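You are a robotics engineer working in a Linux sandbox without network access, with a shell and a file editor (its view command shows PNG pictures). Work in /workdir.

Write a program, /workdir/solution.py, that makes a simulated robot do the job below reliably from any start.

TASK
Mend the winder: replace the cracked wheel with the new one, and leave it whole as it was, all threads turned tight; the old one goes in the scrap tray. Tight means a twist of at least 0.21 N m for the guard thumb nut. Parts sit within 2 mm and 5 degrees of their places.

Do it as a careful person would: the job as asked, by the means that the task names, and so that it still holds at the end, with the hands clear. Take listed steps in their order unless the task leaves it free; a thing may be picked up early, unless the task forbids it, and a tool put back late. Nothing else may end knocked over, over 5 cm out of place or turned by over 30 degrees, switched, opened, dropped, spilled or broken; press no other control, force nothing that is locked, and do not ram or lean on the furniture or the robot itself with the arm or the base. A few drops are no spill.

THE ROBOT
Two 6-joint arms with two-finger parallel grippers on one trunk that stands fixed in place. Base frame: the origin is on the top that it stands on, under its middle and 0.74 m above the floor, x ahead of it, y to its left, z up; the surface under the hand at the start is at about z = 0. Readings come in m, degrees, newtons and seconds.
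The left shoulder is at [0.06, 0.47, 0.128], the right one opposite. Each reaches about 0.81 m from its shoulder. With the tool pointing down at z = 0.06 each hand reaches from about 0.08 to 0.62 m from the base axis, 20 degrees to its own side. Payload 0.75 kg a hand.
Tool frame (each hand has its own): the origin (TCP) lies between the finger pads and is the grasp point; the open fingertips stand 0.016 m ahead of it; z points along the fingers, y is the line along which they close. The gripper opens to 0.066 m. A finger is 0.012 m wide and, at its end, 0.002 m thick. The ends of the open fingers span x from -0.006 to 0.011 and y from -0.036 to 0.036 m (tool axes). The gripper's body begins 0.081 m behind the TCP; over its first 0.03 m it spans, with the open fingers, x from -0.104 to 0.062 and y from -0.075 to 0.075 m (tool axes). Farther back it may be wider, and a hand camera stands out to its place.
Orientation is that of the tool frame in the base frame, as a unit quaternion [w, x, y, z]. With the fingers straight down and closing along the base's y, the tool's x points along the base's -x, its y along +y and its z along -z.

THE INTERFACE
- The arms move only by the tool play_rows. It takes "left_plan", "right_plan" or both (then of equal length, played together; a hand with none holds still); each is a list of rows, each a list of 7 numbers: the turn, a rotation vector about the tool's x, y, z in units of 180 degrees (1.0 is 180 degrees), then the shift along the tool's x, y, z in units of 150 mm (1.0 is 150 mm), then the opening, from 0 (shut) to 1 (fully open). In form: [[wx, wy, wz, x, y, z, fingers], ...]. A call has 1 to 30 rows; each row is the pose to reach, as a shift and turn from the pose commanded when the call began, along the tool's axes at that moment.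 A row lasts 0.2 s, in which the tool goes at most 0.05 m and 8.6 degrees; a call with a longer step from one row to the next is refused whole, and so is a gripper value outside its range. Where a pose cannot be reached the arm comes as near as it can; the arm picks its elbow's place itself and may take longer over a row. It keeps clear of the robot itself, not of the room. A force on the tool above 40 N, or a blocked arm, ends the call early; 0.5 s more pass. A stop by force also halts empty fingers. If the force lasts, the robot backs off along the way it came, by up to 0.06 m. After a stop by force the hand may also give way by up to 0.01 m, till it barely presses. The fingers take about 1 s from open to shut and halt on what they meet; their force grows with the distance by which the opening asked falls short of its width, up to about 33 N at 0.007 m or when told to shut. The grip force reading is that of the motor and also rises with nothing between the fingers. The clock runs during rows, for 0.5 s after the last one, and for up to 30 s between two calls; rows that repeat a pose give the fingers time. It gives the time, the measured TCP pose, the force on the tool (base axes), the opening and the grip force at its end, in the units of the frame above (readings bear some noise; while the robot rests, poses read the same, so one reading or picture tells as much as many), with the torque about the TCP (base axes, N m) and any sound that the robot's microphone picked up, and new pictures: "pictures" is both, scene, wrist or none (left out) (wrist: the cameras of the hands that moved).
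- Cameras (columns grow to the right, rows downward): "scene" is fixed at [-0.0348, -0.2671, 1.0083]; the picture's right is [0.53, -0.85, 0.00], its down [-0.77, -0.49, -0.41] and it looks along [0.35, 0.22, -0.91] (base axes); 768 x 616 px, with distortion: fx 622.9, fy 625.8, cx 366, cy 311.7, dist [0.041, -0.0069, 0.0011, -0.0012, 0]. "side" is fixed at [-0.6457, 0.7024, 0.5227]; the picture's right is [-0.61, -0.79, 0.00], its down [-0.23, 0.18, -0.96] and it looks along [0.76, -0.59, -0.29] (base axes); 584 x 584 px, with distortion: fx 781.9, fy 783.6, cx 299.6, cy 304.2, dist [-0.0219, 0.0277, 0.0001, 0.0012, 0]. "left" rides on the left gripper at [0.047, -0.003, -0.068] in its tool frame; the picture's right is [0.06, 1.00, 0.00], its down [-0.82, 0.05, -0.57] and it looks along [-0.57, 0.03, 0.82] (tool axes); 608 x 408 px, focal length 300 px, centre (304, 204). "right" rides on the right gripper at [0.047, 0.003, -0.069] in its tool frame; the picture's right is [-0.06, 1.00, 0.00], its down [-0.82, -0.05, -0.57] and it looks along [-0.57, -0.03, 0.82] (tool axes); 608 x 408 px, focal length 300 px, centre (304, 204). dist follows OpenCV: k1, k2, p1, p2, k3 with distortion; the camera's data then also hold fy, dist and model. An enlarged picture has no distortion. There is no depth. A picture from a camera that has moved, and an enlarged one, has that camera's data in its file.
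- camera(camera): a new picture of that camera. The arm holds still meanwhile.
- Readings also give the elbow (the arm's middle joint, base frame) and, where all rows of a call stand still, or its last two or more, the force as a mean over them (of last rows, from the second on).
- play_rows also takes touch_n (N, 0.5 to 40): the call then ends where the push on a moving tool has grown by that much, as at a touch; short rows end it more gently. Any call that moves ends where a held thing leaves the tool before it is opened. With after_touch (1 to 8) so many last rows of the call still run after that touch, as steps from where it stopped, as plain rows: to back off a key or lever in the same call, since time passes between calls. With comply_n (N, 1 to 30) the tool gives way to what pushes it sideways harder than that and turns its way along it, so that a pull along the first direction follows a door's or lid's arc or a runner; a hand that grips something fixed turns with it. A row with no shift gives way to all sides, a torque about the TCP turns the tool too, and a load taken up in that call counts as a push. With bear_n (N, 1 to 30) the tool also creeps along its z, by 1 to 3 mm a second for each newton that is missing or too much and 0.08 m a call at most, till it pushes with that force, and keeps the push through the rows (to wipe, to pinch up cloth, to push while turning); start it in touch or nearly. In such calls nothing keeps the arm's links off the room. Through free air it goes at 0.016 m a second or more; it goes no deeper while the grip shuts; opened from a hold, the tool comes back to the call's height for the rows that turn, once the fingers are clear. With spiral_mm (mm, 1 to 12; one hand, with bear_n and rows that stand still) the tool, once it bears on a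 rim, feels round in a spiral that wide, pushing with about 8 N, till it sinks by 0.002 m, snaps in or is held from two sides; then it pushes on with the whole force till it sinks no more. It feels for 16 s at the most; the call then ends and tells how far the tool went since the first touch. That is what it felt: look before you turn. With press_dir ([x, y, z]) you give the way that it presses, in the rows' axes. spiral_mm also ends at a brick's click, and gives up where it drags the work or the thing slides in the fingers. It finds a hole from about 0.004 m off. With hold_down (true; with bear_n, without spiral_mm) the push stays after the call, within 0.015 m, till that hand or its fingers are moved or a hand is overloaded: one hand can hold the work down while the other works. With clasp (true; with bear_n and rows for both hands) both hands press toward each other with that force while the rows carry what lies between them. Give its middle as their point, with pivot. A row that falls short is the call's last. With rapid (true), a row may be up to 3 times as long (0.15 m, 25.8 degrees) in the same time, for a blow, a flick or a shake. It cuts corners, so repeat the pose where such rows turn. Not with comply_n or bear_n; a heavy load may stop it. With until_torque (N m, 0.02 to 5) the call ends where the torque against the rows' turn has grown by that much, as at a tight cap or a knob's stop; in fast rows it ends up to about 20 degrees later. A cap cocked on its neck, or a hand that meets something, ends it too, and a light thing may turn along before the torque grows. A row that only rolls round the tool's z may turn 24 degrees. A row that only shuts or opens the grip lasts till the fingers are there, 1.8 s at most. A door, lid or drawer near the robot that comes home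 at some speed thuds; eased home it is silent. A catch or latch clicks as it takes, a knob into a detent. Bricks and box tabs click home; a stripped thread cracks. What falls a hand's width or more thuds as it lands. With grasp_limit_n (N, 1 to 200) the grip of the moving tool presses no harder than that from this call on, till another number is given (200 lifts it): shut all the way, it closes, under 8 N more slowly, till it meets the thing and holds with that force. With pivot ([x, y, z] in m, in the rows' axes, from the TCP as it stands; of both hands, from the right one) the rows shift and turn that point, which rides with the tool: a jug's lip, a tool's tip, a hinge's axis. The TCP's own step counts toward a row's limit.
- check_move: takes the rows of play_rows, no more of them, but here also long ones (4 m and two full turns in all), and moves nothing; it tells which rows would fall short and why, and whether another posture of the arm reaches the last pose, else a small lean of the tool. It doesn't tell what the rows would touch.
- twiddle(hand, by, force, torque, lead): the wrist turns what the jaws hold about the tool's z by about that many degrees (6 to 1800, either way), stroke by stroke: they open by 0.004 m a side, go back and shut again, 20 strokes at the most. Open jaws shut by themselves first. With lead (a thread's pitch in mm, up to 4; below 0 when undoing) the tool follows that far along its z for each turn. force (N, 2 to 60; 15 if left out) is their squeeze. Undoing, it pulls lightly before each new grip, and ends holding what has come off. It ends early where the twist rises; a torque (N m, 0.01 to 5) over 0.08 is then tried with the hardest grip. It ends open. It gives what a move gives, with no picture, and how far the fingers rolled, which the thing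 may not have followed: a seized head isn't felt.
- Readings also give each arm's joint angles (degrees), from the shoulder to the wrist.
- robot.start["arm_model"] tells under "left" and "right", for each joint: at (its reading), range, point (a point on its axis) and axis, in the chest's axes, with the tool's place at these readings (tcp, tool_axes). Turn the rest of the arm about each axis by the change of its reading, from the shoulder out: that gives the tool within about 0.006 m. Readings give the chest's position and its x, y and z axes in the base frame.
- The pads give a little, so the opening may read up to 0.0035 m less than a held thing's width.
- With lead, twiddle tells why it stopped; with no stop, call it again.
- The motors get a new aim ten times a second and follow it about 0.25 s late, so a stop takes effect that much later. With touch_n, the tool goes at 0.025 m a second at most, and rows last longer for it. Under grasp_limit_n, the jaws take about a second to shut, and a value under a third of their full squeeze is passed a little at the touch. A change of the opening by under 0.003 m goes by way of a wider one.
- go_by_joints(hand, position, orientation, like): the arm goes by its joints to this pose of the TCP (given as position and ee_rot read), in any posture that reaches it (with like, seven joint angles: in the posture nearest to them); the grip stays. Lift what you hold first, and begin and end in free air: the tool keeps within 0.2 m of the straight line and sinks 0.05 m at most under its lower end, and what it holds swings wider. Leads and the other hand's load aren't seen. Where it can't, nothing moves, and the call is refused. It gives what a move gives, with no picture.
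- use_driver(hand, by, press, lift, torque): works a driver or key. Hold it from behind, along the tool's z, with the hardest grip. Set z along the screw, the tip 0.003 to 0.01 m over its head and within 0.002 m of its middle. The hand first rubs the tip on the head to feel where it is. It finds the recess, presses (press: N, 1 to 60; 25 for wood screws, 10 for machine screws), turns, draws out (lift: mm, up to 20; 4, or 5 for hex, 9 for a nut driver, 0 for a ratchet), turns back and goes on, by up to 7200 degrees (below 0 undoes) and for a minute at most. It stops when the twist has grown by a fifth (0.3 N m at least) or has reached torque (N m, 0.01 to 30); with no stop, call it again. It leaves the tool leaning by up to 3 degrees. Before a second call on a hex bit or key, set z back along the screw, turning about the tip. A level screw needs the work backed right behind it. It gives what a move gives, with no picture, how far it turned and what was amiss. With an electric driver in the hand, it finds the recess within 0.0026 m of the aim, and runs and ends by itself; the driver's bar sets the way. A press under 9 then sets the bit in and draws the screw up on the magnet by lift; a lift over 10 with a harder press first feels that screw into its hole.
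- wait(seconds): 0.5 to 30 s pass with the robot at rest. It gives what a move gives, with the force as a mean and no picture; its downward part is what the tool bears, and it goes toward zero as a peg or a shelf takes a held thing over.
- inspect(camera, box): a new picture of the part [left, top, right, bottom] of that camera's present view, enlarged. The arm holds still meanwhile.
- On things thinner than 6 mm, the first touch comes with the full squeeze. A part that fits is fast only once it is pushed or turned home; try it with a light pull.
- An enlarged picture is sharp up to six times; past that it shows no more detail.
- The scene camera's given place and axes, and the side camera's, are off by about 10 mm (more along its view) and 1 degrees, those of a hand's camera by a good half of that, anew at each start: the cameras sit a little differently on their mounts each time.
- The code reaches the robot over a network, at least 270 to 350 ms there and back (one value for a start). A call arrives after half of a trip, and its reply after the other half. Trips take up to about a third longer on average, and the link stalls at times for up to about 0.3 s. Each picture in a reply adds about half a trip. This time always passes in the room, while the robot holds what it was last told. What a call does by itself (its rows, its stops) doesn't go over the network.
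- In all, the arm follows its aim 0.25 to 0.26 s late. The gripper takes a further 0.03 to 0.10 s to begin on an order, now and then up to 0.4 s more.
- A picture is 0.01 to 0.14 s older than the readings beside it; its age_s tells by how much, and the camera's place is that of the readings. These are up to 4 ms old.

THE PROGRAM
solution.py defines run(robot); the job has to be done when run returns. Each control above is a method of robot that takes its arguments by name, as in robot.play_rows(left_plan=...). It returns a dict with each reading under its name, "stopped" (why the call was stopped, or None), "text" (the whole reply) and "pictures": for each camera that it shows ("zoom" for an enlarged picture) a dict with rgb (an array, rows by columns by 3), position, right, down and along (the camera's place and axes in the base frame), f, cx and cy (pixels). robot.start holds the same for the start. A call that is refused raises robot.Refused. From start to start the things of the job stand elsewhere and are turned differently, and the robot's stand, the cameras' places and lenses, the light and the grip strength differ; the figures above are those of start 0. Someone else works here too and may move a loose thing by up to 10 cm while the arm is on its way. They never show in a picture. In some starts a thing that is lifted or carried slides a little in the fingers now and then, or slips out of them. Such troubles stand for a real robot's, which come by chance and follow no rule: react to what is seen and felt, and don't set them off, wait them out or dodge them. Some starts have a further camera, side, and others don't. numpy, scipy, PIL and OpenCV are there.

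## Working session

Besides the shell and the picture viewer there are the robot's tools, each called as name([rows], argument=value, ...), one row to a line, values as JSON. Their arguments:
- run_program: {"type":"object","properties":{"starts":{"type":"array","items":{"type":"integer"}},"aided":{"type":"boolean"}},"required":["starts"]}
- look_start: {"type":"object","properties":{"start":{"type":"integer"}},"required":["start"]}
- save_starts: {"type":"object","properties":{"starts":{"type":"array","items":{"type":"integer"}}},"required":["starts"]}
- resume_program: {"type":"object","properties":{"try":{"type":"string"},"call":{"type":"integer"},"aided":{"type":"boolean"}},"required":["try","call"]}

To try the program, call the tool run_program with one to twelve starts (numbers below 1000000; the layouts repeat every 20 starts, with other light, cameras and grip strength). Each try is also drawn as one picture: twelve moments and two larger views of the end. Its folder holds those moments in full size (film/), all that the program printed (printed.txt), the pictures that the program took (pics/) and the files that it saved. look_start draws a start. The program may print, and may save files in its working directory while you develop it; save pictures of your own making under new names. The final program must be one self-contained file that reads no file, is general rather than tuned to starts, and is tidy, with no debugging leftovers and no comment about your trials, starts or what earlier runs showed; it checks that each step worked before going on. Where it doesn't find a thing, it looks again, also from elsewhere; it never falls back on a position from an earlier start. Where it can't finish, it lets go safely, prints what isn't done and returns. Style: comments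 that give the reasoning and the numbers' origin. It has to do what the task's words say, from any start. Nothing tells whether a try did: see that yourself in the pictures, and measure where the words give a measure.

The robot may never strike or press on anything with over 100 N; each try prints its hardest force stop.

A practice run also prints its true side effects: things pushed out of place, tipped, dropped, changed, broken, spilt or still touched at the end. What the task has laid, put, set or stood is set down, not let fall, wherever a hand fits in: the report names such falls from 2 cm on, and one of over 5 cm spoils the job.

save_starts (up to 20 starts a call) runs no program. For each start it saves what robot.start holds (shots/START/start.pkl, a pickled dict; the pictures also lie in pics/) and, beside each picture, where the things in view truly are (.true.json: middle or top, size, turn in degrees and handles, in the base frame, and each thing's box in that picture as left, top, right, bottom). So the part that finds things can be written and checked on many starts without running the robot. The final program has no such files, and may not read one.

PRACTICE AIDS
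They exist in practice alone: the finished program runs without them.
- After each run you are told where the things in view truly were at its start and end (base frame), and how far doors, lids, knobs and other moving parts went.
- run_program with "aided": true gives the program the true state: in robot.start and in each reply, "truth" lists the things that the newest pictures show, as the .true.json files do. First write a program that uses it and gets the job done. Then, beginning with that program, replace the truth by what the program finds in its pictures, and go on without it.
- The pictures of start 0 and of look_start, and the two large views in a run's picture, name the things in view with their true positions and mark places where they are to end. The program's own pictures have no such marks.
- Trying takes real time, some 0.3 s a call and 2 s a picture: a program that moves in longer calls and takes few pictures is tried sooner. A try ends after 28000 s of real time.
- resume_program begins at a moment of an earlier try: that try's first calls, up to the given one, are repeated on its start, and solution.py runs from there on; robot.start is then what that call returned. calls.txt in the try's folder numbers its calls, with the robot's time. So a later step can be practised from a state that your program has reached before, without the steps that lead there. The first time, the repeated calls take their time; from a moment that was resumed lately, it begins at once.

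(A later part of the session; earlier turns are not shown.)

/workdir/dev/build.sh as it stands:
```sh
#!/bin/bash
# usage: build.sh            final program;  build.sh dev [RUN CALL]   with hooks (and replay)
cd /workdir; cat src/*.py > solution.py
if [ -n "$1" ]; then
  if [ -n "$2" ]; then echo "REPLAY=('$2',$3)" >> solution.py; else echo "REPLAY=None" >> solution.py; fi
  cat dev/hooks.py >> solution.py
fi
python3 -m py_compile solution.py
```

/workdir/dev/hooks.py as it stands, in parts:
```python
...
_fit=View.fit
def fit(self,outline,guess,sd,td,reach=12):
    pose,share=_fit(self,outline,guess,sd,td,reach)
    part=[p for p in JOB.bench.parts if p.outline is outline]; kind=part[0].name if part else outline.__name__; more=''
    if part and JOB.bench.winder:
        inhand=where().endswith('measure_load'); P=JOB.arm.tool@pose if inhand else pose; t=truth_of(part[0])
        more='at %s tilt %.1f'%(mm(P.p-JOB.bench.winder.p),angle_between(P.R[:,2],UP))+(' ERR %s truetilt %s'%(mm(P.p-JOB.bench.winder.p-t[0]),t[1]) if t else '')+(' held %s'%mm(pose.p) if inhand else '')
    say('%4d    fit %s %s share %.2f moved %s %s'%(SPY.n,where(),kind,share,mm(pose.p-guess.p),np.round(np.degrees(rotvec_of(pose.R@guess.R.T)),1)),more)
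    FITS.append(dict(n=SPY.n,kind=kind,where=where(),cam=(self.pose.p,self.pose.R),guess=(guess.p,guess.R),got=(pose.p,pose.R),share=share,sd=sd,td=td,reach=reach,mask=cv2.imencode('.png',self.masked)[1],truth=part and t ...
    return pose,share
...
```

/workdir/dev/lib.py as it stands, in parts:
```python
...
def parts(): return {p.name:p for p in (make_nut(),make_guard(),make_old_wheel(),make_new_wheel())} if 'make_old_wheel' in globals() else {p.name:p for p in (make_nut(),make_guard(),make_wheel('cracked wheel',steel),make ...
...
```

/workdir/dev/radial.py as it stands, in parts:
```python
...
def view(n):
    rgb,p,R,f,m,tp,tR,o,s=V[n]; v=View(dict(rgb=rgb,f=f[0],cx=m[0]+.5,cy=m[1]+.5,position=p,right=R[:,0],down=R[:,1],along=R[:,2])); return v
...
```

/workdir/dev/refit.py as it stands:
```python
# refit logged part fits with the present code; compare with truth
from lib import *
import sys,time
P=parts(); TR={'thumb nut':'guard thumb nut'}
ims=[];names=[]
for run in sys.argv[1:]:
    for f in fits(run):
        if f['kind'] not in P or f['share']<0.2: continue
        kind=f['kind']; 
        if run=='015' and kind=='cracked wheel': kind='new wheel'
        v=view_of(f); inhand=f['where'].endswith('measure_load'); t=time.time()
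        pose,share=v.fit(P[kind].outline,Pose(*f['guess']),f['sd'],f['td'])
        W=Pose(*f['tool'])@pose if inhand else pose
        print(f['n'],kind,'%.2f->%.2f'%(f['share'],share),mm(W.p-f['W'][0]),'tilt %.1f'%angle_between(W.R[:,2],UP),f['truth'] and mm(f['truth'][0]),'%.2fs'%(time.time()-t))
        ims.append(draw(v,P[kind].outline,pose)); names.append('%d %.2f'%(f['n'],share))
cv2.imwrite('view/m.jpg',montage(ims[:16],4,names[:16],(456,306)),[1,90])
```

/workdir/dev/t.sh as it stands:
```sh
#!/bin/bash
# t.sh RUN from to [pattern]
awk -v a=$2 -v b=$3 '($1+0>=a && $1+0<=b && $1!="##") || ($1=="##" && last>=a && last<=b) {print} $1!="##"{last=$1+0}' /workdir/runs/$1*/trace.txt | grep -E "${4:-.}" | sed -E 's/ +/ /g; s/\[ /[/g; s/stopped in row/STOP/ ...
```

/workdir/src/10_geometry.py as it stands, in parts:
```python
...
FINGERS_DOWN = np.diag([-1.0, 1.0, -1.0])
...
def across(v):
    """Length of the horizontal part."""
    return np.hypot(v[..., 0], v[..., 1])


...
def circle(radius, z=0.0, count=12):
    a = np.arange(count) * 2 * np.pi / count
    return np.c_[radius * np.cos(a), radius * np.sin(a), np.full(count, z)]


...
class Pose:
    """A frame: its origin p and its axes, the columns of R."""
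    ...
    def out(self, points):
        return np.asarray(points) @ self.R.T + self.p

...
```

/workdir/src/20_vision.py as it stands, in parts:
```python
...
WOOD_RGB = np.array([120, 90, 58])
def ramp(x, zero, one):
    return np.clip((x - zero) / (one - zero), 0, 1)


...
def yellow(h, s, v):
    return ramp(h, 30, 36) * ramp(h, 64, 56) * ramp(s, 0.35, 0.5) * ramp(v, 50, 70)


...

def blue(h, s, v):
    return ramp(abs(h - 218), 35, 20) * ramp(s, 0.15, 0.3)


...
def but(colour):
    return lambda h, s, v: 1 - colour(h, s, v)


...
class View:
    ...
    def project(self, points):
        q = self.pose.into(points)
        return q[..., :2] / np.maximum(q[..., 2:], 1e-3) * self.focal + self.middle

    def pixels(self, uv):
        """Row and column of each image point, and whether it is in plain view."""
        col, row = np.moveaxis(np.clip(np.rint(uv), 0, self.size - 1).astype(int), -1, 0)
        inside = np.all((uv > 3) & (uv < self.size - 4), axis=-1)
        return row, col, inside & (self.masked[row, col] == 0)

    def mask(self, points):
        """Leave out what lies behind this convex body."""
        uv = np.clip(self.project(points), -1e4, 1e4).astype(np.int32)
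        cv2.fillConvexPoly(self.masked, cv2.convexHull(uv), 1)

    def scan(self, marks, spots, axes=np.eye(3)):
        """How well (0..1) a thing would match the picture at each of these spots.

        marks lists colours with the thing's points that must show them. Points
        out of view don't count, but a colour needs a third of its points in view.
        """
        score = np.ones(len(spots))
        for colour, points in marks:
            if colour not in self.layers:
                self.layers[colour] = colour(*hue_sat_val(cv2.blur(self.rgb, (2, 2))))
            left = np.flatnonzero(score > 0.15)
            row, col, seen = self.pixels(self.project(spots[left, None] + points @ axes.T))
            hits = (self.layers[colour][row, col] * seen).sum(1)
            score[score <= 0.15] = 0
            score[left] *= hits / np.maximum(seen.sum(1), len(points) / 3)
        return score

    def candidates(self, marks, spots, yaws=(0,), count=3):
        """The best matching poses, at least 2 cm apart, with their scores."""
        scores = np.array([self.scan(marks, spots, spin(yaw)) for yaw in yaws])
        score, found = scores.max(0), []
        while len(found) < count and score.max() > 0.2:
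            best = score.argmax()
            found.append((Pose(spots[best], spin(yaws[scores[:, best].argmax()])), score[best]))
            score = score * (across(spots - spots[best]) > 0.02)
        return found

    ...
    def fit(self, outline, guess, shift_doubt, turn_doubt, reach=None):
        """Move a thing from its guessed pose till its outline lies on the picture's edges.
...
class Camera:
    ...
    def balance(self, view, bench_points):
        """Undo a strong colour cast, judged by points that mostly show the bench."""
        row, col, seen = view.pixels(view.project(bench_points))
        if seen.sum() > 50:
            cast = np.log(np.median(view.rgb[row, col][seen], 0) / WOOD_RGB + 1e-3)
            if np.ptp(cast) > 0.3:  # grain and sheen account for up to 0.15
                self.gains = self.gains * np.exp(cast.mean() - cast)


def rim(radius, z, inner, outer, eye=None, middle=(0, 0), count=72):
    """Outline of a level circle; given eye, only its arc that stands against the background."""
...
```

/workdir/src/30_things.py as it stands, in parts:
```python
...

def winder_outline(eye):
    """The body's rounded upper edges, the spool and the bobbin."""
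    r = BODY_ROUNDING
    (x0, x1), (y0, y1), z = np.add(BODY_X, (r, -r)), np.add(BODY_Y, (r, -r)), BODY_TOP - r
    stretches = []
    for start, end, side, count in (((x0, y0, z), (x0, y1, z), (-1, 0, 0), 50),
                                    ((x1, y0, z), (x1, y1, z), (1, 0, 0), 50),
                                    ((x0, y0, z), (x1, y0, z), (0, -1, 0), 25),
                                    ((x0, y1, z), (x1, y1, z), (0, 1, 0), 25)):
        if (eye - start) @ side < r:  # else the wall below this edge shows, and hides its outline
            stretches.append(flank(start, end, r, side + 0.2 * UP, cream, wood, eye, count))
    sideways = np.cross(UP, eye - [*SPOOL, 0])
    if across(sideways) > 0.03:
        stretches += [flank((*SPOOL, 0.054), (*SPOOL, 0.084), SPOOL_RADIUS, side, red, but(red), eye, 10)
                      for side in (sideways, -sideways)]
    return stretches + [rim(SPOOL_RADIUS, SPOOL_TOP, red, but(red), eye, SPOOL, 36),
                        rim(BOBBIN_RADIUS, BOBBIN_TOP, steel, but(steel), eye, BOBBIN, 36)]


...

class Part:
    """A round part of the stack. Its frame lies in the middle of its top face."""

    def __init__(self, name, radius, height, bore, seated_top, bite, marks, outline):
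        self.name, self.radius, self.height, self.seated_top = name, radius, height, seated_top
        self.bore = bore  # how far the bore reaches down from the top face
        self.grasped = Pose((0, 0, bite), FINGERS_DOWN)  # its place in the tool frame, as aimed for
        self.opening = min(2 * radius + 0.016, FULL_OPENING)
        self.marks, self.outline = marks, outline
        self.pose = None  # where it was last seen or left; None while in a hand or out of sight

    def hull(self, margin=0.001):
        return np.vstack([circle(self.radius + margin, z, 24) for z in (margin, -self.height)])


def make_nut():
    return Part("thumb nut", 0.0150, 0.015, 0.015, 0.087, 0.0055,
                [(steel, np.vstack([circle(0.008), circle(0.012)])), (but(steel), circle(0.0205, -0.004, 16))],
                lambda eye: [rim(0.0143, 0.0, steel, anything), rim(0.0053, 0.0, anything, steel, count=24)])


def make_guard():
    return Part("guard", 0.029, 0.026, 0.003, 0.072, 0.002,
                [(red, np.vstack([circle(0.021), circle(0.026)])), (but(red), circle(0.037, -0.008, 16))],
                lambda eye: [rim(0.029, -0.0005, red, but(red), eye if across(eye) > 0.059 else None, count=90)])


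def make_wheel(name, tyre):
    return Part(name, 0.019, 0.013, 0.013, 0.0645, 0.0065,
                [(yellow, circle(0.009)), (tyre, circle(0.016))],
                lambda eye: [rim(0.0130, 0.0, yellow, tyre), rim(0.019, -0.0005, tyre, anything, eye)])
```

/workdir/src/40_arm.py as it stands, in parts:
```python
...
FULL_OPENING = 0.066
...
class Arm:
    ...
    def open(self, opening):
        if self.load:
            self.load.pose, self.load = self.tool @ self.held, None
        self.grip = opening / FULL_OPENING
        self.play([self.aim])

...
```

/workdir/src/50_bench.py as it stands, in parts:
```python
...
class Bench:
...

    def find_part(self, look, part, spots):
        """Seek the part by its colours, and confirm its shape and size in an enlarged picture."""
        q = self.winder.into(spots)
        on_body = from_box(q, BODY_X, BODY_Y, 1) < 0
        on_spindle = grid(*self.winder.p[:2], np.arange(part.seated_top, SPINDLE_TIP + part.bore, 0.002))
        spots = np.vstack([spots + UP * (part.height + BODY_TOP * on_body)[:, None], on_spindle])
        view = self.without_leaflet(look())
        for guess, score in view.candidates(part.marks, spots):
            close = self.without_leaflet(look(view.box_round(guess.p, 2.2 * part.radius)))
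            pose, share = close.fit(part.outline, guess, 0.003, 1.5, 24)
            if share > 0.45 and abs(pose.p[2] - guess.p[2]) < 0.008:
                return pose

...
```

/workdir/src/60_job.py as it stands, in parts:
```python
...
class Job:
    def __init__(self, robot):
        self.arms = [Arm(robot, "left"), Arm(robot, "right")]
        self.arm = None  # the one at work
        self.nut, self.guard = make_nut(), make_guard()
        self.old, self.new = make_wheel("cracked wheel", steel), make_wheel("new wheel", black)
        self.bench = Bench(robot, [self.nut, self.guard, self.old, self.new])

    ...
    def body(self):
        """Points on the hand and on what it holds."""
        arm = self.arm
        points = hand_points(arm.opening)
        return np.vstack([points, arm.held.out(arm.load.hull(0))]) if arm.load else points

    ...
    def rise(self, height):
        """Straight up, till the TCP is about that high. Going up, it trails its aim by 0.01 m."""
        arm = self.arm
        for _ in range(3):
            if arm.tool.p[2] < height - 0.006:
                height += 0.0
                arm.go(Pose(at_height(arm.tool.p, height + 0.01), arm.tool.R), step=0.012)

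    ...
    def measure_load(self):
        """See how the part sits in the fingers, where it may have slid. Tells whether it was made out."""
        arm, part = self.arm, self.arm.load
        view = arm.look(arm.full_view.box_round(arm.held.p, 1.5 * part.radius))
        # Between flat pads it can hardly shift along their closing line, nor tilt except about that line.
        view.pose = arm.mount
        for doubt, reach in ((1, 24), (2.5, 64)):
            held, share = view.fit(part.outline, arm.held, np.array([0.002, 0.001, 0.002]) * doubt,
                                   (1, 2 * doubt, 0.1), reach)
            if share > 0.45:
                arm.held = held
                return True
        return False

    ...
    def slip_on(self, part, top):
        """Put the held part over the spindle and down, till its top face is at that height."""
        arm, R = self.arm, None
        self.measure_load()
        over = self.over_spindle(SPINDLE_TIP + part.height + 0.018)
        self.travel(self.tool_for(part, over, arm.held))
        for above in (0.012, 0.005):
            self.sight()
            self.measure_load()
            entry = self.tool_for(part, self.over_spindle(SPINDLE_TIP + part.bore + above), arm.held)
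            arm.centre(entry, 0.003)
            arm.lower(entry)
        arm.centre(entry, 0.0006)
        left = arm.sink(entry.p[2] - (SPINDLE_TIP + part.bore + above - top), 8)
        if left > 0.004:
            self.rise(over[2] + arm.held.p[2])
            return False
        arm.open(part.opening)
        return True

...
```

View /workdir/view/m.jpg

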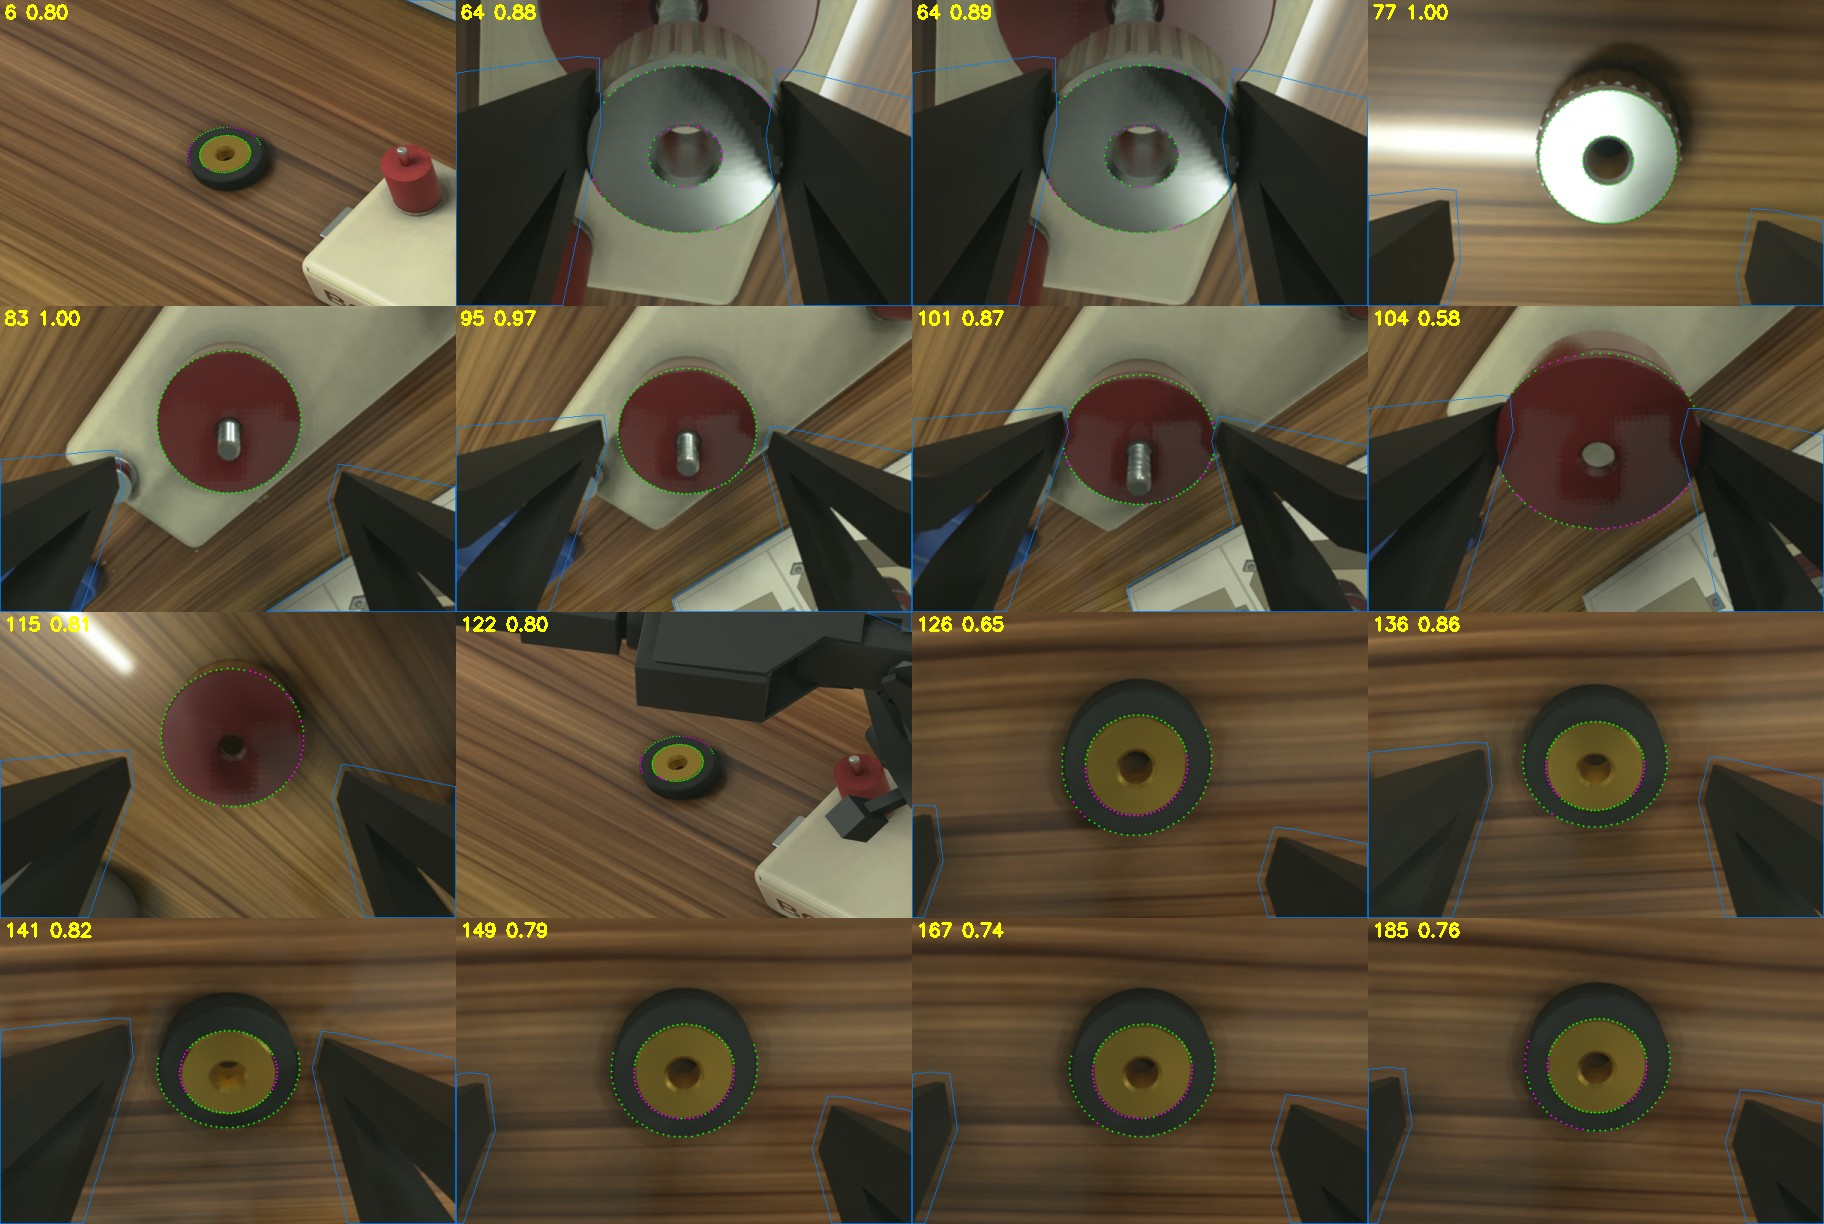

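```bash
cd /workdir && python3 - <<'EOF'
def sub(p,a,b):
    s=open(p).read(); assert a in s,(p,a); open(p,'w').write(s.replace(a,b))
sub('src/20_vision.py',"ramp(s, 0.35, 0.5) * ramp(v, 50, 70)","ramp(s, 0.35, 0.5) * ramp(v, 30, 50)")
sub('src/20_vision.py','''def blue(h, s, v):''','''def new_tyre(h, s, v):
    return ramp(s, 0.45, 0.3) * ramp(v, 105, 75)


def old_tyre(h, s, v):
    return ramp(s, 0.35, 0.22) * ramp(v, 50, 75)


def blue(h, s, v):''')
sub('src/20_vision.py','''    def mask(self, points):''','''    def colour_at(self, points):
        row, col, seen = self.pixels(self.project(points))
        return np.median(self.rgb[row, col][seen], 0) if seen.any() else np.zeros(3)

    def mask(self, points):''')
sub('src/20_vision.py',"while len(found) < count and score.max() > 0.2:","while len(found) < count and score.max() > 0.3:")
sub('src/20_vision.py',"score > 0.15","score > 0.25"); sub('src/20_vision.py',"score <= 0.15","score <= 0.25")
sub('src/20_vision.py','''        row, col, seen = view.pixels(view.project(bench_points))
        if seen.sum() > 50:
            cast = np.log(np.median(view.rgb[row, col][seen], 0) / WOOD_RGB + 1e-3)
            if np.ptp(cast) > 0.3:  # grain and sheen account for up to 0.15
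                self.gains = self.gains * np.exp(cast.mean() - cast)
''','''        cast = np.log(view.colour_at(bench_points) / WOOD_RGB + 1e-3)
        if np.ptp(cast) > 0.3:  # grain and sheen account for up to 0.15
            self.gains = self.gains * np.exp(cast.mean() - cast)
''')
s=open('src/30_things.py').read()
s=s[:s.index('class Part:')]+'''class Part:
    """A round part of the stack. Its frame lies in the middle of its top face."""

    name = radius = height = seated_top = marks = None
    bore = None  # how far the bore reaches down from the top face
    bite = None  # how far the top face stands above the TCP in a grasp

    def __init__(self):
        self.grasped = Pose((0, 0, -self.bite), FINGERS_DOWN)  # its place in the tool frame, as aimed for
        self.opening = min(2 * self.radius + 0.016, FULL_OPENING)
        self.pose = None  # where it was last seen or left; None while in a hand or out of sight

    def hull(self, margin=0.001):
        return np.vstack([circle(self.radius + margin, z, 24) for z in (margin, -self.height)])

    def looks_right(self, view, pose):
        return True


class Nut(Part):
    name, radius, height, bore, seated_top, bite = "thumb nut", 0.015, 0.015, 0.015, 0.087, -0.0055
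    marks = [(steel, np.vstack([circle(0.008), circle(0.012)])), (but(steel), circle(0.0205, -0.004, 16))]

    def outline(self, eye):
        return [rim(0.0143, 0.0, steel, anything), rim(0.0053, 0.0, anything, steel, count=24)]


class Guard(Part):
    name, radius, height, bore, seated_top, bite = "guard", 0.029, 0.026, 0.003, 0.072, -0.002
    marks = [(red, np.vstack([circle(0.021), circle(0.026)])), (but(red), circle(0.037, -0.008, 16))]

    def outline(self, eye):
        return [rim(0.029, -0.0005, red, but(red), eye if across(eye) > 0.059 else None, count=90)]


class Wheel(Part):
    radius, height, bore, seated_top, bite = 0.019, 0.013, 0.013, 0.0645, -0.0065

    def __init__(self, name, tyre):
        super().__init__()
        self.name, self.tyre = name, tyre
        self.marks = [(yellow, circle(0.009)), (tyre, circle(0.016))]

    def outline(self, eye):
        return [rim(0.0133, 0.0, yellow, self.tyre), rim(0.019, -0.0005, self.tyre, anything, eye)]

    def looks_right(self, view, pose):
        """The old tyre has gone grey: it is 0.9 times as bright as the hub, the new one 0.3 times."""
        tyre, hub = (view.colour_at(pose.out(circle(radius))).max() for radius in (0.016, 0.009))
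        return (tyre > 0.62 * hub) == (self.tyre is old_tyre)
'''
s=s.replace("bite = None  # how far the top face stands above the TCP in a grasp","bite = None  # how far the top face lies beyond the TCP in a grasp").replace("(0, 0, -self.bite)","(0, 0, self.bite)").replace("0.087, -0.0055","0.087, 0.0055").replace("0.072, -0.002","0.072, 0.002").replace("0.0645, -0.0065","0.0645, 0.0065")
open('src/30_things.py','w').write(s)
sub('src/50_bench.py',"close.fit(part.outline, guess, 0.003, 1.5, 24)\n            if share > 0.45 and abs(pose.p[2] - guess.p[2]) < 0.008:","close.fit(part.outline, guess, 0.003, 1.5)\n            if share > 0.5 and abs(pose.p[2] - guess.p[2]) < 0.008 and part.looks_right(close, pose):")
sub('src/60_job.py','make_nut(), make_guard()','Nut(), Guard()')
sub('src/60_job.py','make_wheel("cracked wheel", steel), make_wheel("new wheel", black)','Wheel("cracked wheel", old_tyre), Wheel("new wheel", new_tyre)')
sub('src/60_job.py','''        for doubt, reach in ((1, 24), (2.5, 64)):
            held, share = view.fit(part.outline, arm.held, np.array([0.002, 0.001, 0.002]) * doubt,
                                   (1, 2 * doubt, 0.1), reach)
''','''        for doubt in (1, 2.5):
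            held, share = view.fit(part.outline, arm.held, np.array([0.002, 0.001, 0.002]) * doubt, (1, 2 * doubt, 0.1))
''')
sub('src/60_job.py',"                height += 0.0\n","")
sub('src/60_job.py',"arm, R = self.arm, None","arm = self.arm")
sub('dev/hooks.py',"def fit(self,outline,guess,sd,td,reach=12):","def fit(self,outline,guess,sd,td,reach=None):")
sub('dev/hooks.py',"if p.outline is outline]","if p.outline==outline]")
s=open('dev/lib.py').read()
import re
s=re.sub(r"def parts\(\):.*\n","def parts(): return {p.name:p for p in (Nut(),Guard(),Wheel('cracked wheel',old_tyre),Wheel('new wheel',new_tyre))}\n",s); open('dev/lib.py','w').write(s)
EOF
python3 dev/refit.py 015; dev/build.sh dev
```

```text
6 new wheel 0.72->0.63 [  6.2 212.4  13.8] tilt 1.8 [  3.  212.   13.5] 0.29s
64 thumb nut 0.22->0.88 [ -1.1   2.6 121. ] tilt 1.9 [ -1.    2.  121.3] 0.17s
64 thumb nut 0.21->0.89 [ -1.1   2.4 121.3] tilt 1.4 [ -1.    2.  121.3] 0.17s
77 thumb nut 0.47->1.00 [-98.2   9.7  14.1] tilt 0.5 [-98.   10.   15.2] 0.19s
83 guard 1.00->1.00 [ 0.3 -0.2 72. ] tilt 0.4 [ 0.  0. 72.] 0.16s
95 guard 0.97->0.97 [ 0.1 -0.1 71.8] tilt 0.6 [ 0.  0. 72.] 0.16s
101 guard 0.86->0.87 [ 0.1 -0.4 72. ] tilt 0.2 [ 0.  0. 72.] 0.16s
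104 guard 0.57->0.58 [  0.5   0.5 128.6] tilt 1.4 [  0.   1. 129.] 0.17s
115 guard 0.81->0.81 [-120.2  -71.4   25.1] tilt 0.6 [-121.  -71.   26.] 0.16s
122 new wheel 0.68->0.59 [  5.3 211.8  15.3] tilt 2.3 [ 0.   0.  64.5] 0.24s
126 new wheel 0.66->0.58 [  1.7 212.   13.4] tilt 1.3 [ 0.   0.  64.5] 0.22s
136 new wheel 0.78->0.63 [  1.  211.7  15.4] tilt 1.7 [ 0.   0.  64.5] 0.23s
141 new wheel 0.21->0.74 [  0.8 211.5  14.9] tilt 1.9 [ 0.   0.  64.5] 0.21s
149 new wheel 0.70->0.64 [  0.6 211.4  15.2] tilt 1.3 [ 0.   0.  64.5] 0.20s
167 new wheel 0.58->0.61 [  0.9 212.   14.3] tilt 0.6 [ 0.   0.  64.5] 0.21s
185 new wheel 0.63->0.57 [  1.4 211.8  13. ] tilt 1.4 [ 0.   0.  64.5] 0.21s
203 new wheel 0.53->0.59 [  1.4 211.8  13.1] tilt 1.4 [ 0.   0.  64.5] 0.21s
220 new wheel 0.36->0.60 [  1.4 212.1  12.8] tilt 1.6 [ 0.   0.  64.5] 0.21s
```

run_program(starts=[1,5,0,4], aided=true)

```text
start 1: the program ran to its end; ended at 534 s after 352 calls; force stops 0; side effects: none; picture: runs/016_start1/film.png
truly, at the start (base frame, m): new wheel middle [0.414, 0.244, 0.007], turned 178.0 degrees; wheel guard middle [0.295, -0.02, 0.059], turned -90.0 degrees; guard thumb nut middle [0.295, -0.02, 0.079], turned -90.0 degrees; scrap tray top [0.275, -0.26, 0.004], turned -90.0 degrees; leaflet middle [0.473, -0.075, 0.133], turned -84.0 degrees; scrap tray middle [0.275, -0.26, 0.013], turned -90.0 degrees
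truly, at the end (base frame, m): new wheel middle [0.183, 0.064, 0.007], turned 154.0 degrees; wheel guard middle [0.174, -0.1, 0.013], turned -79.0 degrees; guard thumb nut middle [0.196, -0.018, 0.008], turned -179.0 degrees; cracked wheel middle [0.292, -0.258, 0.011], turned -58.0 degrees; scrap tray top [0.275, -0.26, 0.004], turned -90.0 degrees; scrap tray middle [0.275, -0.26, 0.013], turned -90.0 degrees; flask cup middle [0.615, -0.56, 0.232], turned -90.0 degrees; vacuum flask middle [0.615, -0.56, 0.127], turned -90.0 degrees
stopped, as the new wheel doesn't get to its place. Not done: fit the new wheel; fit the guard; screw the nut on tight
real s 463

start 5: the program ran to its end; ended at 834 s after 595 calls; force stops 0; side effects: none; picture: runs/016_start5/film.png
truly, at the start (base frame, m): new wheel middle [0.158, 0.1, 0.007], turned 173.0 degrees; wheel guard middle [0.295, 0.03, 0.059], turned -90.0 degrees; guard thumb nut middle [0.295, 0.03, 0.079], turned -90.0 degrees; scrap tray top [0.275, -0.21, 0.004], turned -90.0 degrees; leaflet middle [0.513, -0.011, 0.133], turned -76.0 degrees; scrap tray middle [0.275, -0.21, 0.013], turned -90.0 degrees
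truly, at the end (base frame, m): new wheel middle [0.295, 0.03, 0.058], turned 111.0 degrees; wheel guard middle [0.295, 0.03, 0.059], turned 173.0 degrees; guard thumb nut middle [0.295, 0.03, 0.079], turned 76.0 degrees; cracked wheel middle [0.268, -0.209, 0.011], turned -133.0 degrees; scrap tray top [0.275, -0.21, 0.004], turned -90.0 degrees; scrap tray middle [0.275, -0.21, 0.013], turned -90.0 degrees; flask cup middle [0.615, -0.51, 0.232], turned -90.0 degrees; vacuum flask middle [0.615, -0.51, 0.127], turned -90.0 degrees
the thumb nut slipped out of the fingers
the thumb nut slipped out of the fingers
the nut bears 0.46 N m
stopped, as the thumb nut can't be grasped. Not done: screw the nut on tight
real s 681

start 0: the program ran to its end; ended at 770 s after 489 calls; force stops 0; side effects: none; picture: runs/016_start0/film.png
truly, at the start (base frame, m): new wheel middle [0.298, 0.292, 0.007], turned 17.0 degrees; wheel guard middle [0.295, 0.08, 0.059], turned -90.0 degrees; guard thumb nut middle [0.295, 0.08, 0.079], turned -90.0 degrees; scrap tray top [0.275, -0.16, 0.004], turned -90.0 degrees; leaflet middle [0.547, 0.097, 0.133], turned -87.0 degrees; flask cup middle [0.615, -0.46, 0.232], turned -90.0 degrees; vacuum flask middle [0.615, -0.46, 0.127], turned -90.0 degrees; scrap tray middle [0.275, -0.16, 0.013], turned -90.0 degrees
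truly, at the end (base frame, m): new wheel middle [0.295, 0.08, 0.058], turned -21.0 degrees; wheel guard middle [0.295, 0.08, 0.059], turned 152.0 degrees; guard thumb nut middle [0.295, 0.08, 0.079], turned 114.0 degrees; cracked wheel middle [0.273, -0.171, 0.011], turned -140.0 degrees; scrap tray top [0.275, -0.16, 0.004], turned -90.0 degrees; flask cup middle [0.615, -0.46, 0.232], turned -90.0 degrees; scrap tray middle [0.275, -0.16, 0.013], turned -90.0 degrees; vacuum flask middle [0.615, -0.46, 0.127], turned -90.0 degrees
the nut bears 0.42 N m
stopped, as the thumb nut can't be grasped. Not done: screw the nut on tight
real s 655

start 4: the program ran to its end; ended at 205 s after 101 calls; force stops 0; side effects: none; picture: runs/016_start4/film.png
truly, at the start (base frame, m): new wheel middle [0.169, 0.259, 0.007], turned -157.0 degrees; wheel guard middle [0.145, -0.02, 0.059], turned -90.0 degrees; guard thumb nut middle [0.145, -0.02, 0.079], turned -90.0 degrees; scrap tray top [0.125, -0.26, 0.004], turned -90.0 degrees; leaflet middle [0.369, 0.083, 0.133], turned -78.0 degrees; scrap tray middle [0.125, -0.26, 0.013], turned -90.0 degrees
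truly, at the end (base frame, m): new wheel middle [0.169, 0.259, 0.007], turned -157.0 degrees; wheel guard middle [0.145, -0.02, 0.059], turned -90.0 degrees; guard thumb nut middle [0.243, -0.041, 0.008], turned -25.0 degrees; cracked wheel middle [0.145, -0.02, 0.058], turned -90.0 degrees; scrap tray top [0.125, -0.26, 0.004], turned -90.0 degrees; flask cup middle [0.465, -0.56, 0.232], turned -90.0 degrees; vacuum flask middle [0.465, -0.56, 0.127], turned -90.0 degrees; scrap tray middle [0.125, -0.26, 0.013], turned -90.0 degrees; calculator middle [0.415, 0.52, 0.01], turned -100.0 degrees; leaflet middle [0.369, 0.083, 0.133], turned -78.0 degrees
stopped, as the thumb nut can't be found. Not done: set the nut aside; take off the guard; put the cracked wheel in the tray; fit the new wheel; fit the guard; screw the nut on tight
real s 175
```

```bash
cd /workdir; dev/t.sh 016_start0 0 600 'fit|scan|##' 190 | sed -E 's/moved \[[^]]*\] \[[^]]*\]//; s/winder_outline/W/; s/find_part//; s/truetilt/tt/' | grep -v scan | sed -n '14,75p'
```

```text
 78 fit pick>see> guard share 1.00  at [0.2 0.2 71.6] tilt 0.6 ERR [0.2 0.2 -0.4] tt 0
 87 fit close_in>see>sight W share 0.97  
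 89 fit close_in>see> guard share 0.92  at [0.1 -0.2 71.9] tilt 0.3 ERR [0.1 -0.2 -0.1] tt 0
 94 fit close_in>see>sight W share 1.00  
 96 fit close_in>see> guard share 0.82  at [0.2 -0.5 71.7] tilt 0.6 ERR [0.2 -0.5 -0.3] tt 0
 100 fit set_aside>put_down>measure_load guard share 0.68  at [-0.3 0.9 128.7] tilt 1.6 ERR [0.7 -0.1 -0.3] tt 2 held [-0.5 -0.1 -0.9]
 111 fit set_aside>see> guard share 0.78  at [-120.7 -69.3 25.2] tilt 0.7 ERR [1.3 -0.3 -0.8] tt 0
## done: take off the guard
 115 fit pick>see>sight W share 0.89  
 117 fit pick>see> cracked wheel share 0.81  at [-0.4 0.5 65. ] tilt 0.8 ERR [-0.4 0.5 0.5] tt 0
 126 fit close_in>see>sight W share 0.97  
 128 fit close_in>see> cracked wheel share 0.85  at [-0.4 0.3 65.7] tilt 0.2 ERR [-0.4 0.3 1.2] tt 0
 132 fit close_in>see>sight W share 0.94  
 134 fit close_in>see> cracked wheel share 0.85  at [-0.2 0.1 65.6] tilt 0.5 ERR [-0.2 0.1 1.1] tt 0
 137 fit set_aside>put_down>measure_load cracked wheel share 0.88  at [-0.7 1.7 115.1] tilt 2.1 ERR [0.3 -0.3 0.6] tt 2 held [-0.4 -0.1 4.9]
 149 fit set_aside>see> cracked wheel share 0.97  at [-171.2 1.1 12.8] tilt 0.9 ERR [-0.2 0.1 -0.7] tt 0
 157 fit take_over>get_bearings>calibrate <lambda> share 0.88  
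 158 fit pick>take_over>get_bearings W share 0.77  
 162 fit pick>see> cracked wheel share 0.90  at [-170.6 2.6 14.3] tilt 0.6 ERR [0.4 1.6 0.8] tt 0
 172 fit close_in>see> cracked wheel share 0.92  at [-170.4 2.9 13.9] tilt 0.1 ERR [0.6 1.9 0.4] tt 0
 178 fit close_in>see> cracked wheel share 0.83  at [-170.3 2.8 13.4] tilt 0.5 ERR [0.7 1.8 -0.1] tt 0
 185 fit bring>scrap>find_tray tray_outline share 0.07  
 186 fit scrap>search>find_tray tray_outline share 0.50  
 188 fit scrap>search>find_tray tray_outline share 0.95  
 189 fit scrap>put_down>measure_load cracked wheel share 0.85  at [-67.3 -509.7 304.5] tilt 1.4 ERR [-1.3 3.3 -2. ] tt 1 held [0.4 0.2 2.1]
 198 fit bring>scrap>find_tray tray_outline share 0.97  
 200 fit scrap>see> cracked wheel share 0.92  at [-22.8 -248.4 14.8] tilt 0.8 ERR [-0.8 2.6 -2.7] tt 0
## done: put the cracked wheel in the tray
 205 fit pick>see> new wheel share 0.69  at [1.4 211.9 15.4] tilt 0.8 ERR [-1.6 -0.1 1.9] tt 0
 216 fit close_in>see> new wheel share 0.65  at [1.4 211.6 15.9] tilt 1.2 ERR [-1.6 -0.4 2.4] tt 0
 221 fit close_in>see> new wheel share 0.68  at [1. 211.4 14.9] tilt 1.5 ERR [-2. -0.6 1.4] tt 0
 224 fit fit_on>slip_on>measure_load new wheel share 0.67  at [-1.3 214. 47.2] tilt 2.2 ERR [-1.3 0. 0.7] tt 1 held [-0.5 -0. 7.2]
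 226 fit fit_on>slip_on>sight W share 1.00  
 227 fit fit_on>slip_on>measure_load new wheel share 0.68  at [0. -3. 126.2] tilt 3.3 ERR [1. -1. -2.3] tt 2 held [-1.2 0.3 9.4]
 232 fit fit_on>slip_on>sight W share 1.00  
 233 fit fit_on>slip_on>measure_load new wheel share 0.71  at [2.9 -0.9 116.3] tilt 2.3 ERR [1.9 -0.9 -3.2] tt 2 held [-1.8 0.3 10.3]
 243 l 387 fit_on>slip_on>open 1 p -0.8 1.5 71.6 lag -3 1 0 F -1.7 1.7 -0.9 M 0.01 o 53.9 
 244 l 389 fit_on>rise>go 5 p -2.1 3.3 114.6 lag -2 0 0 F 0.2 -1.0 -4.0 M 0.02 o 53.9 
 245 fit is_seated>see>sight W share 0.95  
 247 fit is_seated>see> new wheel share 0.64  at [-0.8 1.1 65.7] tilt 1.2 ERR [-0.8 1.1 1.2] tt 0
## done: fit the new wheel
 251 fit pick>see> guard share 0.93  at [-120.7 -68.7 26. ] tilt 1.5 ERR [1.3 0.3 -0. ] tt 0
 260 fit close_in>see> guard share 0.88  at [-120.4 -69. 26.3] tilt 0.4 ERR [1.6 0. 0.3] tt 0
 266 fit close_in>see> guard share 0.89  at [-120.4 -68.7 25.8] tilt 0.2 ERR [1.6 0.3 -0.2] tt 0
 269 fit fit_on>slip_on>measure_load guard share 0.97  at [-119.7 -64.5 63.4] tilt 2.0 ERR [2.3 -0.5 -0.6] tt 2 held [-0.3 0.1 1.2]
 271 fit fit_on>slip_on>sight W share 1.00  
 272 fit fit_on>slip_on>measure_load guard share 0.76  at [-0. -1.5 128.9] tilt 0.6 ERR [-0. -0.5 -0.1] tt 1 held [-0.4 0.1 1.6]
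 279 fit fit_on>slip_on>sight W share 0.98  
 280 fit fit_on>slip_on>measure_load guard share 0.82  at [-0.2 0.1 108.8] tilt 0.7 ERR [0.8 0.1 -0.2] tt 1 held [-0.3 0. 1.4]
 285 l 438 fit_on>slip_on>open 1 p -0.1 -0.1 73.6 lag -3 2 0 F -1.0 2.3 -1.0 M -0.01 o 66.1 
 286 l 440 fit_on>rise>go 5 p 2.0 0.7 120.7 lag -3 2 0 F 0.1 0.7 -3.3 M -0.02 o 66.1 
 287 fit is_seated>see>sight W share 0.91  
 289 fit is_seated>see> guard share 1.00  at [0. 0.5 71.6] tilt 0.6 ERR [0. 0.5 -0.4] tt 0
## done: fit the guard
 293 fit pick>see> thumb nut share 1.00  at [-101.1 11.8 16.1] tilt 0.4 ERR [-0.1 0.8 0.6] tt 0
 303 fit close_in>see> thumb nut share 1.00  at [-101.2 11.5 16.6] tilt 0.6 ERR [-0.2 0.5 1.1] tt 0
 308 fit close_in>see> thumb nut share 0.96  at [-101.5 11.9 16.4] tilt 0.5 ERR [-0.5 0.9 0.9] tt 0
 311 fit screw_on>slip_on>measure_load thumb nut share 0.92  at [-98.8 13. 44.7] tilt 0.6 ERR [0.2 -0. 1.2] tt 1 held [-0.2 -0. 4.4]
 313 fit screw_on>slip_on>sight W share 0.72  
 314 fit screw_on>slip_on>measure_load thumb nut share 1.00  at [0.8 -0.3 126. ] tilt 1.0 ERR [-0.2 0.7 0.5] tt 1 held [-0. -0. 3.9]
 317 fit screw_on>slip_on>sight W share 0.69  
 318 fit screw_on>slip_on>measure_load thumb nut share 0.97  at [0.1 -2. 119.9] tilt 0.0 ERR [0.1 0. 0.4] tt 1 held [0. -0. 3.9]
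```

View /workdir/runs/016_start0/film.png

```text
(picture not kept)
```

```bash
cd /workdir && cat > dev/f.sh <<'EOF'
#!/bin/bash
# compact trace: f.sh RUN from to [pattern] [width]
/workdir/dev/t.sh $1 $2 $3 "${4:-^ ?[0-9]+ (fit|scan)|##}" 400 | sed -E 's/moved \[[^]]*\] \[[^]]*\]//; s/winder_outline/W/; s/>find_part//; s/>candidates//; s/truetilt/tt/; s/share //; s/ +/ /g; s/(cracked|new) wheel/\1/; s/thumb nut/nut/; s/the commanded pose.*//' | cut -c1-${5:-170}
EOF
chmod +x dev/f.sh; dev/f.sh 016_start0 372 432 . | head -64; echo; dev/f.sh 016_start4 60 101
```

```text
 372 l 582 grip_nut>centre>nudge 1 p 0.0 0.2 94.1 lag 1 -3 -1 F -4.0 6.0 -0.7 M 0.01 o 42.6 
 373 l 584 grip_nut>shut_on>open 1 p 0.0 0.3 94.1 lag 1 -3 -2 F -2.6 5.9 0.1 M -0.05 o 28.6 
 374 l 585 screw_on>tighten>twist 4 p 0.3 0.1 94.2 lag 1 -3 -2 F -4.4 6.1 -1.0 M 0.23 o 28.2 
 375 l 587 screw_on>tighten>twist 4 p -0.2 0.3 94.2 lag 1 -3 -2 F -4.7 6.2 1.0 M 0.56 o 28.4 
 376 l 588 screw_on>tighten>open 1 p 0.4 -0.7 94.3 lag 1 -3 -2 F -3.1 4.7 -1.7 M 0.04 o 46.2 
## the nut bears 0.42 N m
 377 l 590 screw_on>rise>go 5 p -0.5 1.3 136.0 lag 1 -2 -2 F 0.4 -0.2 -2.8 M 0.0 o 46.2 
 378 fit is_seated>see>sight W 0.92 
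 379 scan see [1.0, 0.59, 0.58]
 380 fit is_seated>see nut 0.30 at [7.8 -7.9 64.3] tilt 0.5 ERR [7.8 -7.9 -22.2] tt 0
 381 fit is_seated>see nut 0.15 at [-32.6 -29.6 62.4] tilt 0.2 ERR [-32.6 -29.6 -24.1] tt 0
 382 fit is_seated>see nut 0.20 at [-32.6 -53.8 63.3] tilt 0.2 ERR [-32.6 -53.8 -23.2] tt 0
 383 l 595 bring>pick>open 1 p -0.1 0.8 138.3 lag 1 -2 11 F 1.0 -2.5 -2.2 M -0.01 o 66.0 
 384 l 596 pick>travel>go 4 p 1.6 1.1 137.4 lag 1 -1 9 F 4.1 -5.9 0.9 M 0.0 o 66.0 
 385 fit pick>see>sight W 0.87 
 386 scan see [1.0, 0.59, 0.59]
 387 fit pick>see nut 0.32 at [10.4 -6. 63.5] tilt 0.4 ERR [10.4 -6. -23. ] tt 0
 388 fit pick>see nut 0.12 at [-2.9 104.6 64.6] tilt 0.1 ERR [-2.9 104.6 -21.9] tt 0
 389 fit pick>see nut 0.17 at [13.5 129.7 15.8] tilt 0.6 ERR [13.5 129.7 -70.7] tt 0
 390 scan find [0.76, 0.74, 0.7]
 391 fit search>find nut 0.21 at [39.3 -551.7 14.9] tilt 0.5 ERR [39.3 -551.7 -71.6] tt 0
 392 fit search>find nut 0.28 at [-328.4 399.6 16.7] tilt 0.2 ERR [-328.4 399.6 -69.8] tt 0
 393 fit search>find nut 0.19 at [-4.3 -99. 15.7] tilt 0.2 ERR [-4.3 -99. -70.8] tt 0
 394 l 610 park>travel>go 29 p -87.0 348.1 306.8 lag -2 -1 5 F 0.3 -0.4 -5.1 M 0.03 o 66.0 
 395 scan find [0.88, 0.74, 0.74]
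 396 fit search>find nut 0.85 at [0.1 -1.8 87.8] tilt 1.1 ERR [0.1 -1.8 1.3] tt 0
 397 l 613 bring>pick>open 1 p -87.0 348.3 307.5 lag 20 3 3 F -0.9 -0.5 -2.4 M 0.04 o 66.0 
 398 l 620 pick>travel>go 29 p 0.9 1.6 145.1 lag 20 3 2 F -3.8 7.6 -2.3 M -0.01 o 66.0 
 399 fit pick>see>sight W 0.83 
 400 scan see [1.0, 0.61, 0.6]
 401 fit pick>see nut 0.34 at [8.8 -4. 67.6] tilt 1.0 ERR [8.8 -4. -18.9] tt 0
 402 fit pick>see nut 0.17 at [-4.1 103.6 63.6] tilt 0.1 ERR [-4.1 103.6 -22.9] tt 0
 403 fit pick>see nut 0.14 at [11.9 128.2 17.4] tilt 0.4 ERR [11.9 128.2 -69.1] tt 0
 404 scan find [0.74, 0.73, 0.7]
 405 fit search>find nut 0.20 at [39.3 -551.7 14.9] tilt 0.5 ERR [39.3 -551.7 -71.6] tt 0
 406 fit search>find nut 0.28 at [-328.4 399.6 16.7] tilt 0.2 ERR [-328.4 399.6 -69.8] tt 0
 407 fit search>find nut 0.17 at [83.7 15.7 15.5] tilt 0.1 ERR [83.7 15.7 -71. ] tt 0
 408 l 633 park>travel>go 29 p -88.1 348.4 307.7 lag -1 -3 -2 F -0.6 -1.0 -3.6 M 0.08 o 66.0 
 409 scan find [0.87, 0.75, 0.74]
 410 fit search>find nut 0.85 at [0.1 -1.8 87.8] tilt 1.0 ERR [0.1 -1.8 1.3] tt 0
 411 l 636 bring>pick>open 1 p -87.9 348.3 308.2 lag 21 3 2 F 0.5 -0.7 -3.2 M 0.02 o 66.0 
 412 l 643 pick>travel>go 29 p -0.1 3.3 144.4 lag 21 3 2 F -3.6 7.1 -2.0 M 0.0 o 66.0 
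 413 fit pick>see>sight W 0.86 
 414 scan see [1.0, 0.6, 0.57]
 415 fit pick>see nut 0.32 at [9.5 -4.5 66.3] tilt 0.5 ERR [9.5 -4.5 -20.2] tt 0
 416 fit pick>see nut 0.14 at [13.5 129.4 15.6] tilt 0.3 ERR [13.5 129.4 -70.9] tt 0
 417 fit pick>see nut 0.19 at [-4.7 103.2 62.4] tilt 0.4 ERR [-4.7 103.2 -24.1] tt 0
 418 scan find [0.75, 0.74, 0.7]
 419 fit search>find nut 0.20 at [39.3 -551.7 14.9] tilt 0.7 ERR [39.3 -551.7 -71.6] tt 0
 420 fit search>find nut 0.26 at [-328.3 400.4 15.8] tilt 0.1 ERR [-328.3 400.4 -70.7] tt 0
 421 fit search>find nut 0.17 at [81.5 16.9 17.2] tilt 0.4 ERR [81.5 16.9 -69.3] tt 0
 422 l 656 park>travel>go 29 p -87.8 348.1 308.8 lag 0 -5 -1 F 0.0 -0.7 -3.9 M 0.03 o 66.0 
 423 scan find [0.88, 0.76, 0.74]
 424 fit search>find nut 0.85 at [0.1 -1.8 87.9] tilt 1.1 ERR [0.1 -1.8 1.4] tt 0
 425 l 659 bring>pick>open 1 p -88.0 348.5 309.2 lag 21 3 1 F 0.0 -0.4 -1.4 M -0.02 o 66.0 
 426 l 666 pick>travel>go 29 p 1.7 1.5 144.6 lag 21 3 1 F -4.0 6.7 -2.1 M 0.0 o 66.0 
 427 fit pick>see>sight W 0.84 
 428 scan see [1.0, 0.59, 0.59]
 429 fit pick>see nut 0.31 at [9.5 -4.4 66.1] tilt 0.6 ERR [9.5 -4.4 -20.4] tt 0
 430 fit pick>see nut 0.19 at [12.9 128.9 15.7] tilt 0.6 ERR [12.9 128.9 -70.8] tt 0
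 431 fit pick>see nut 0.14 at [-4.1 103.8 62.6] tilt 0.0 ERR [-4.1 103.8 -23.9] tt 0
 432 scan find [0.74, 0.74, 0.67]

## stopped, as the nut can't be found. Not done: set the nut aside; take off the guard; put the cracked in the tray; fit the new wheel; fit the guard; screw the nut on ti
```

```bash
cd /workdir && dev/f.sh 016_start1 170 275 | grep -v scan; dev/f.sh 016_start5 0 600 'slipped|##'
```

```text
## done: see what stands where
## done: unscrew the nut
## the nut slipped out of the fingers
## done: set the nut aside
## done: take off the guard
## done: put the cracked in the tray
## done: fit the new
## done: fit the guard
## the nut slipped out of the fingers
## the nut bears 0.46 N m
## stopped, as the nut can't be grasped. Not done: screw the nut on tight
```

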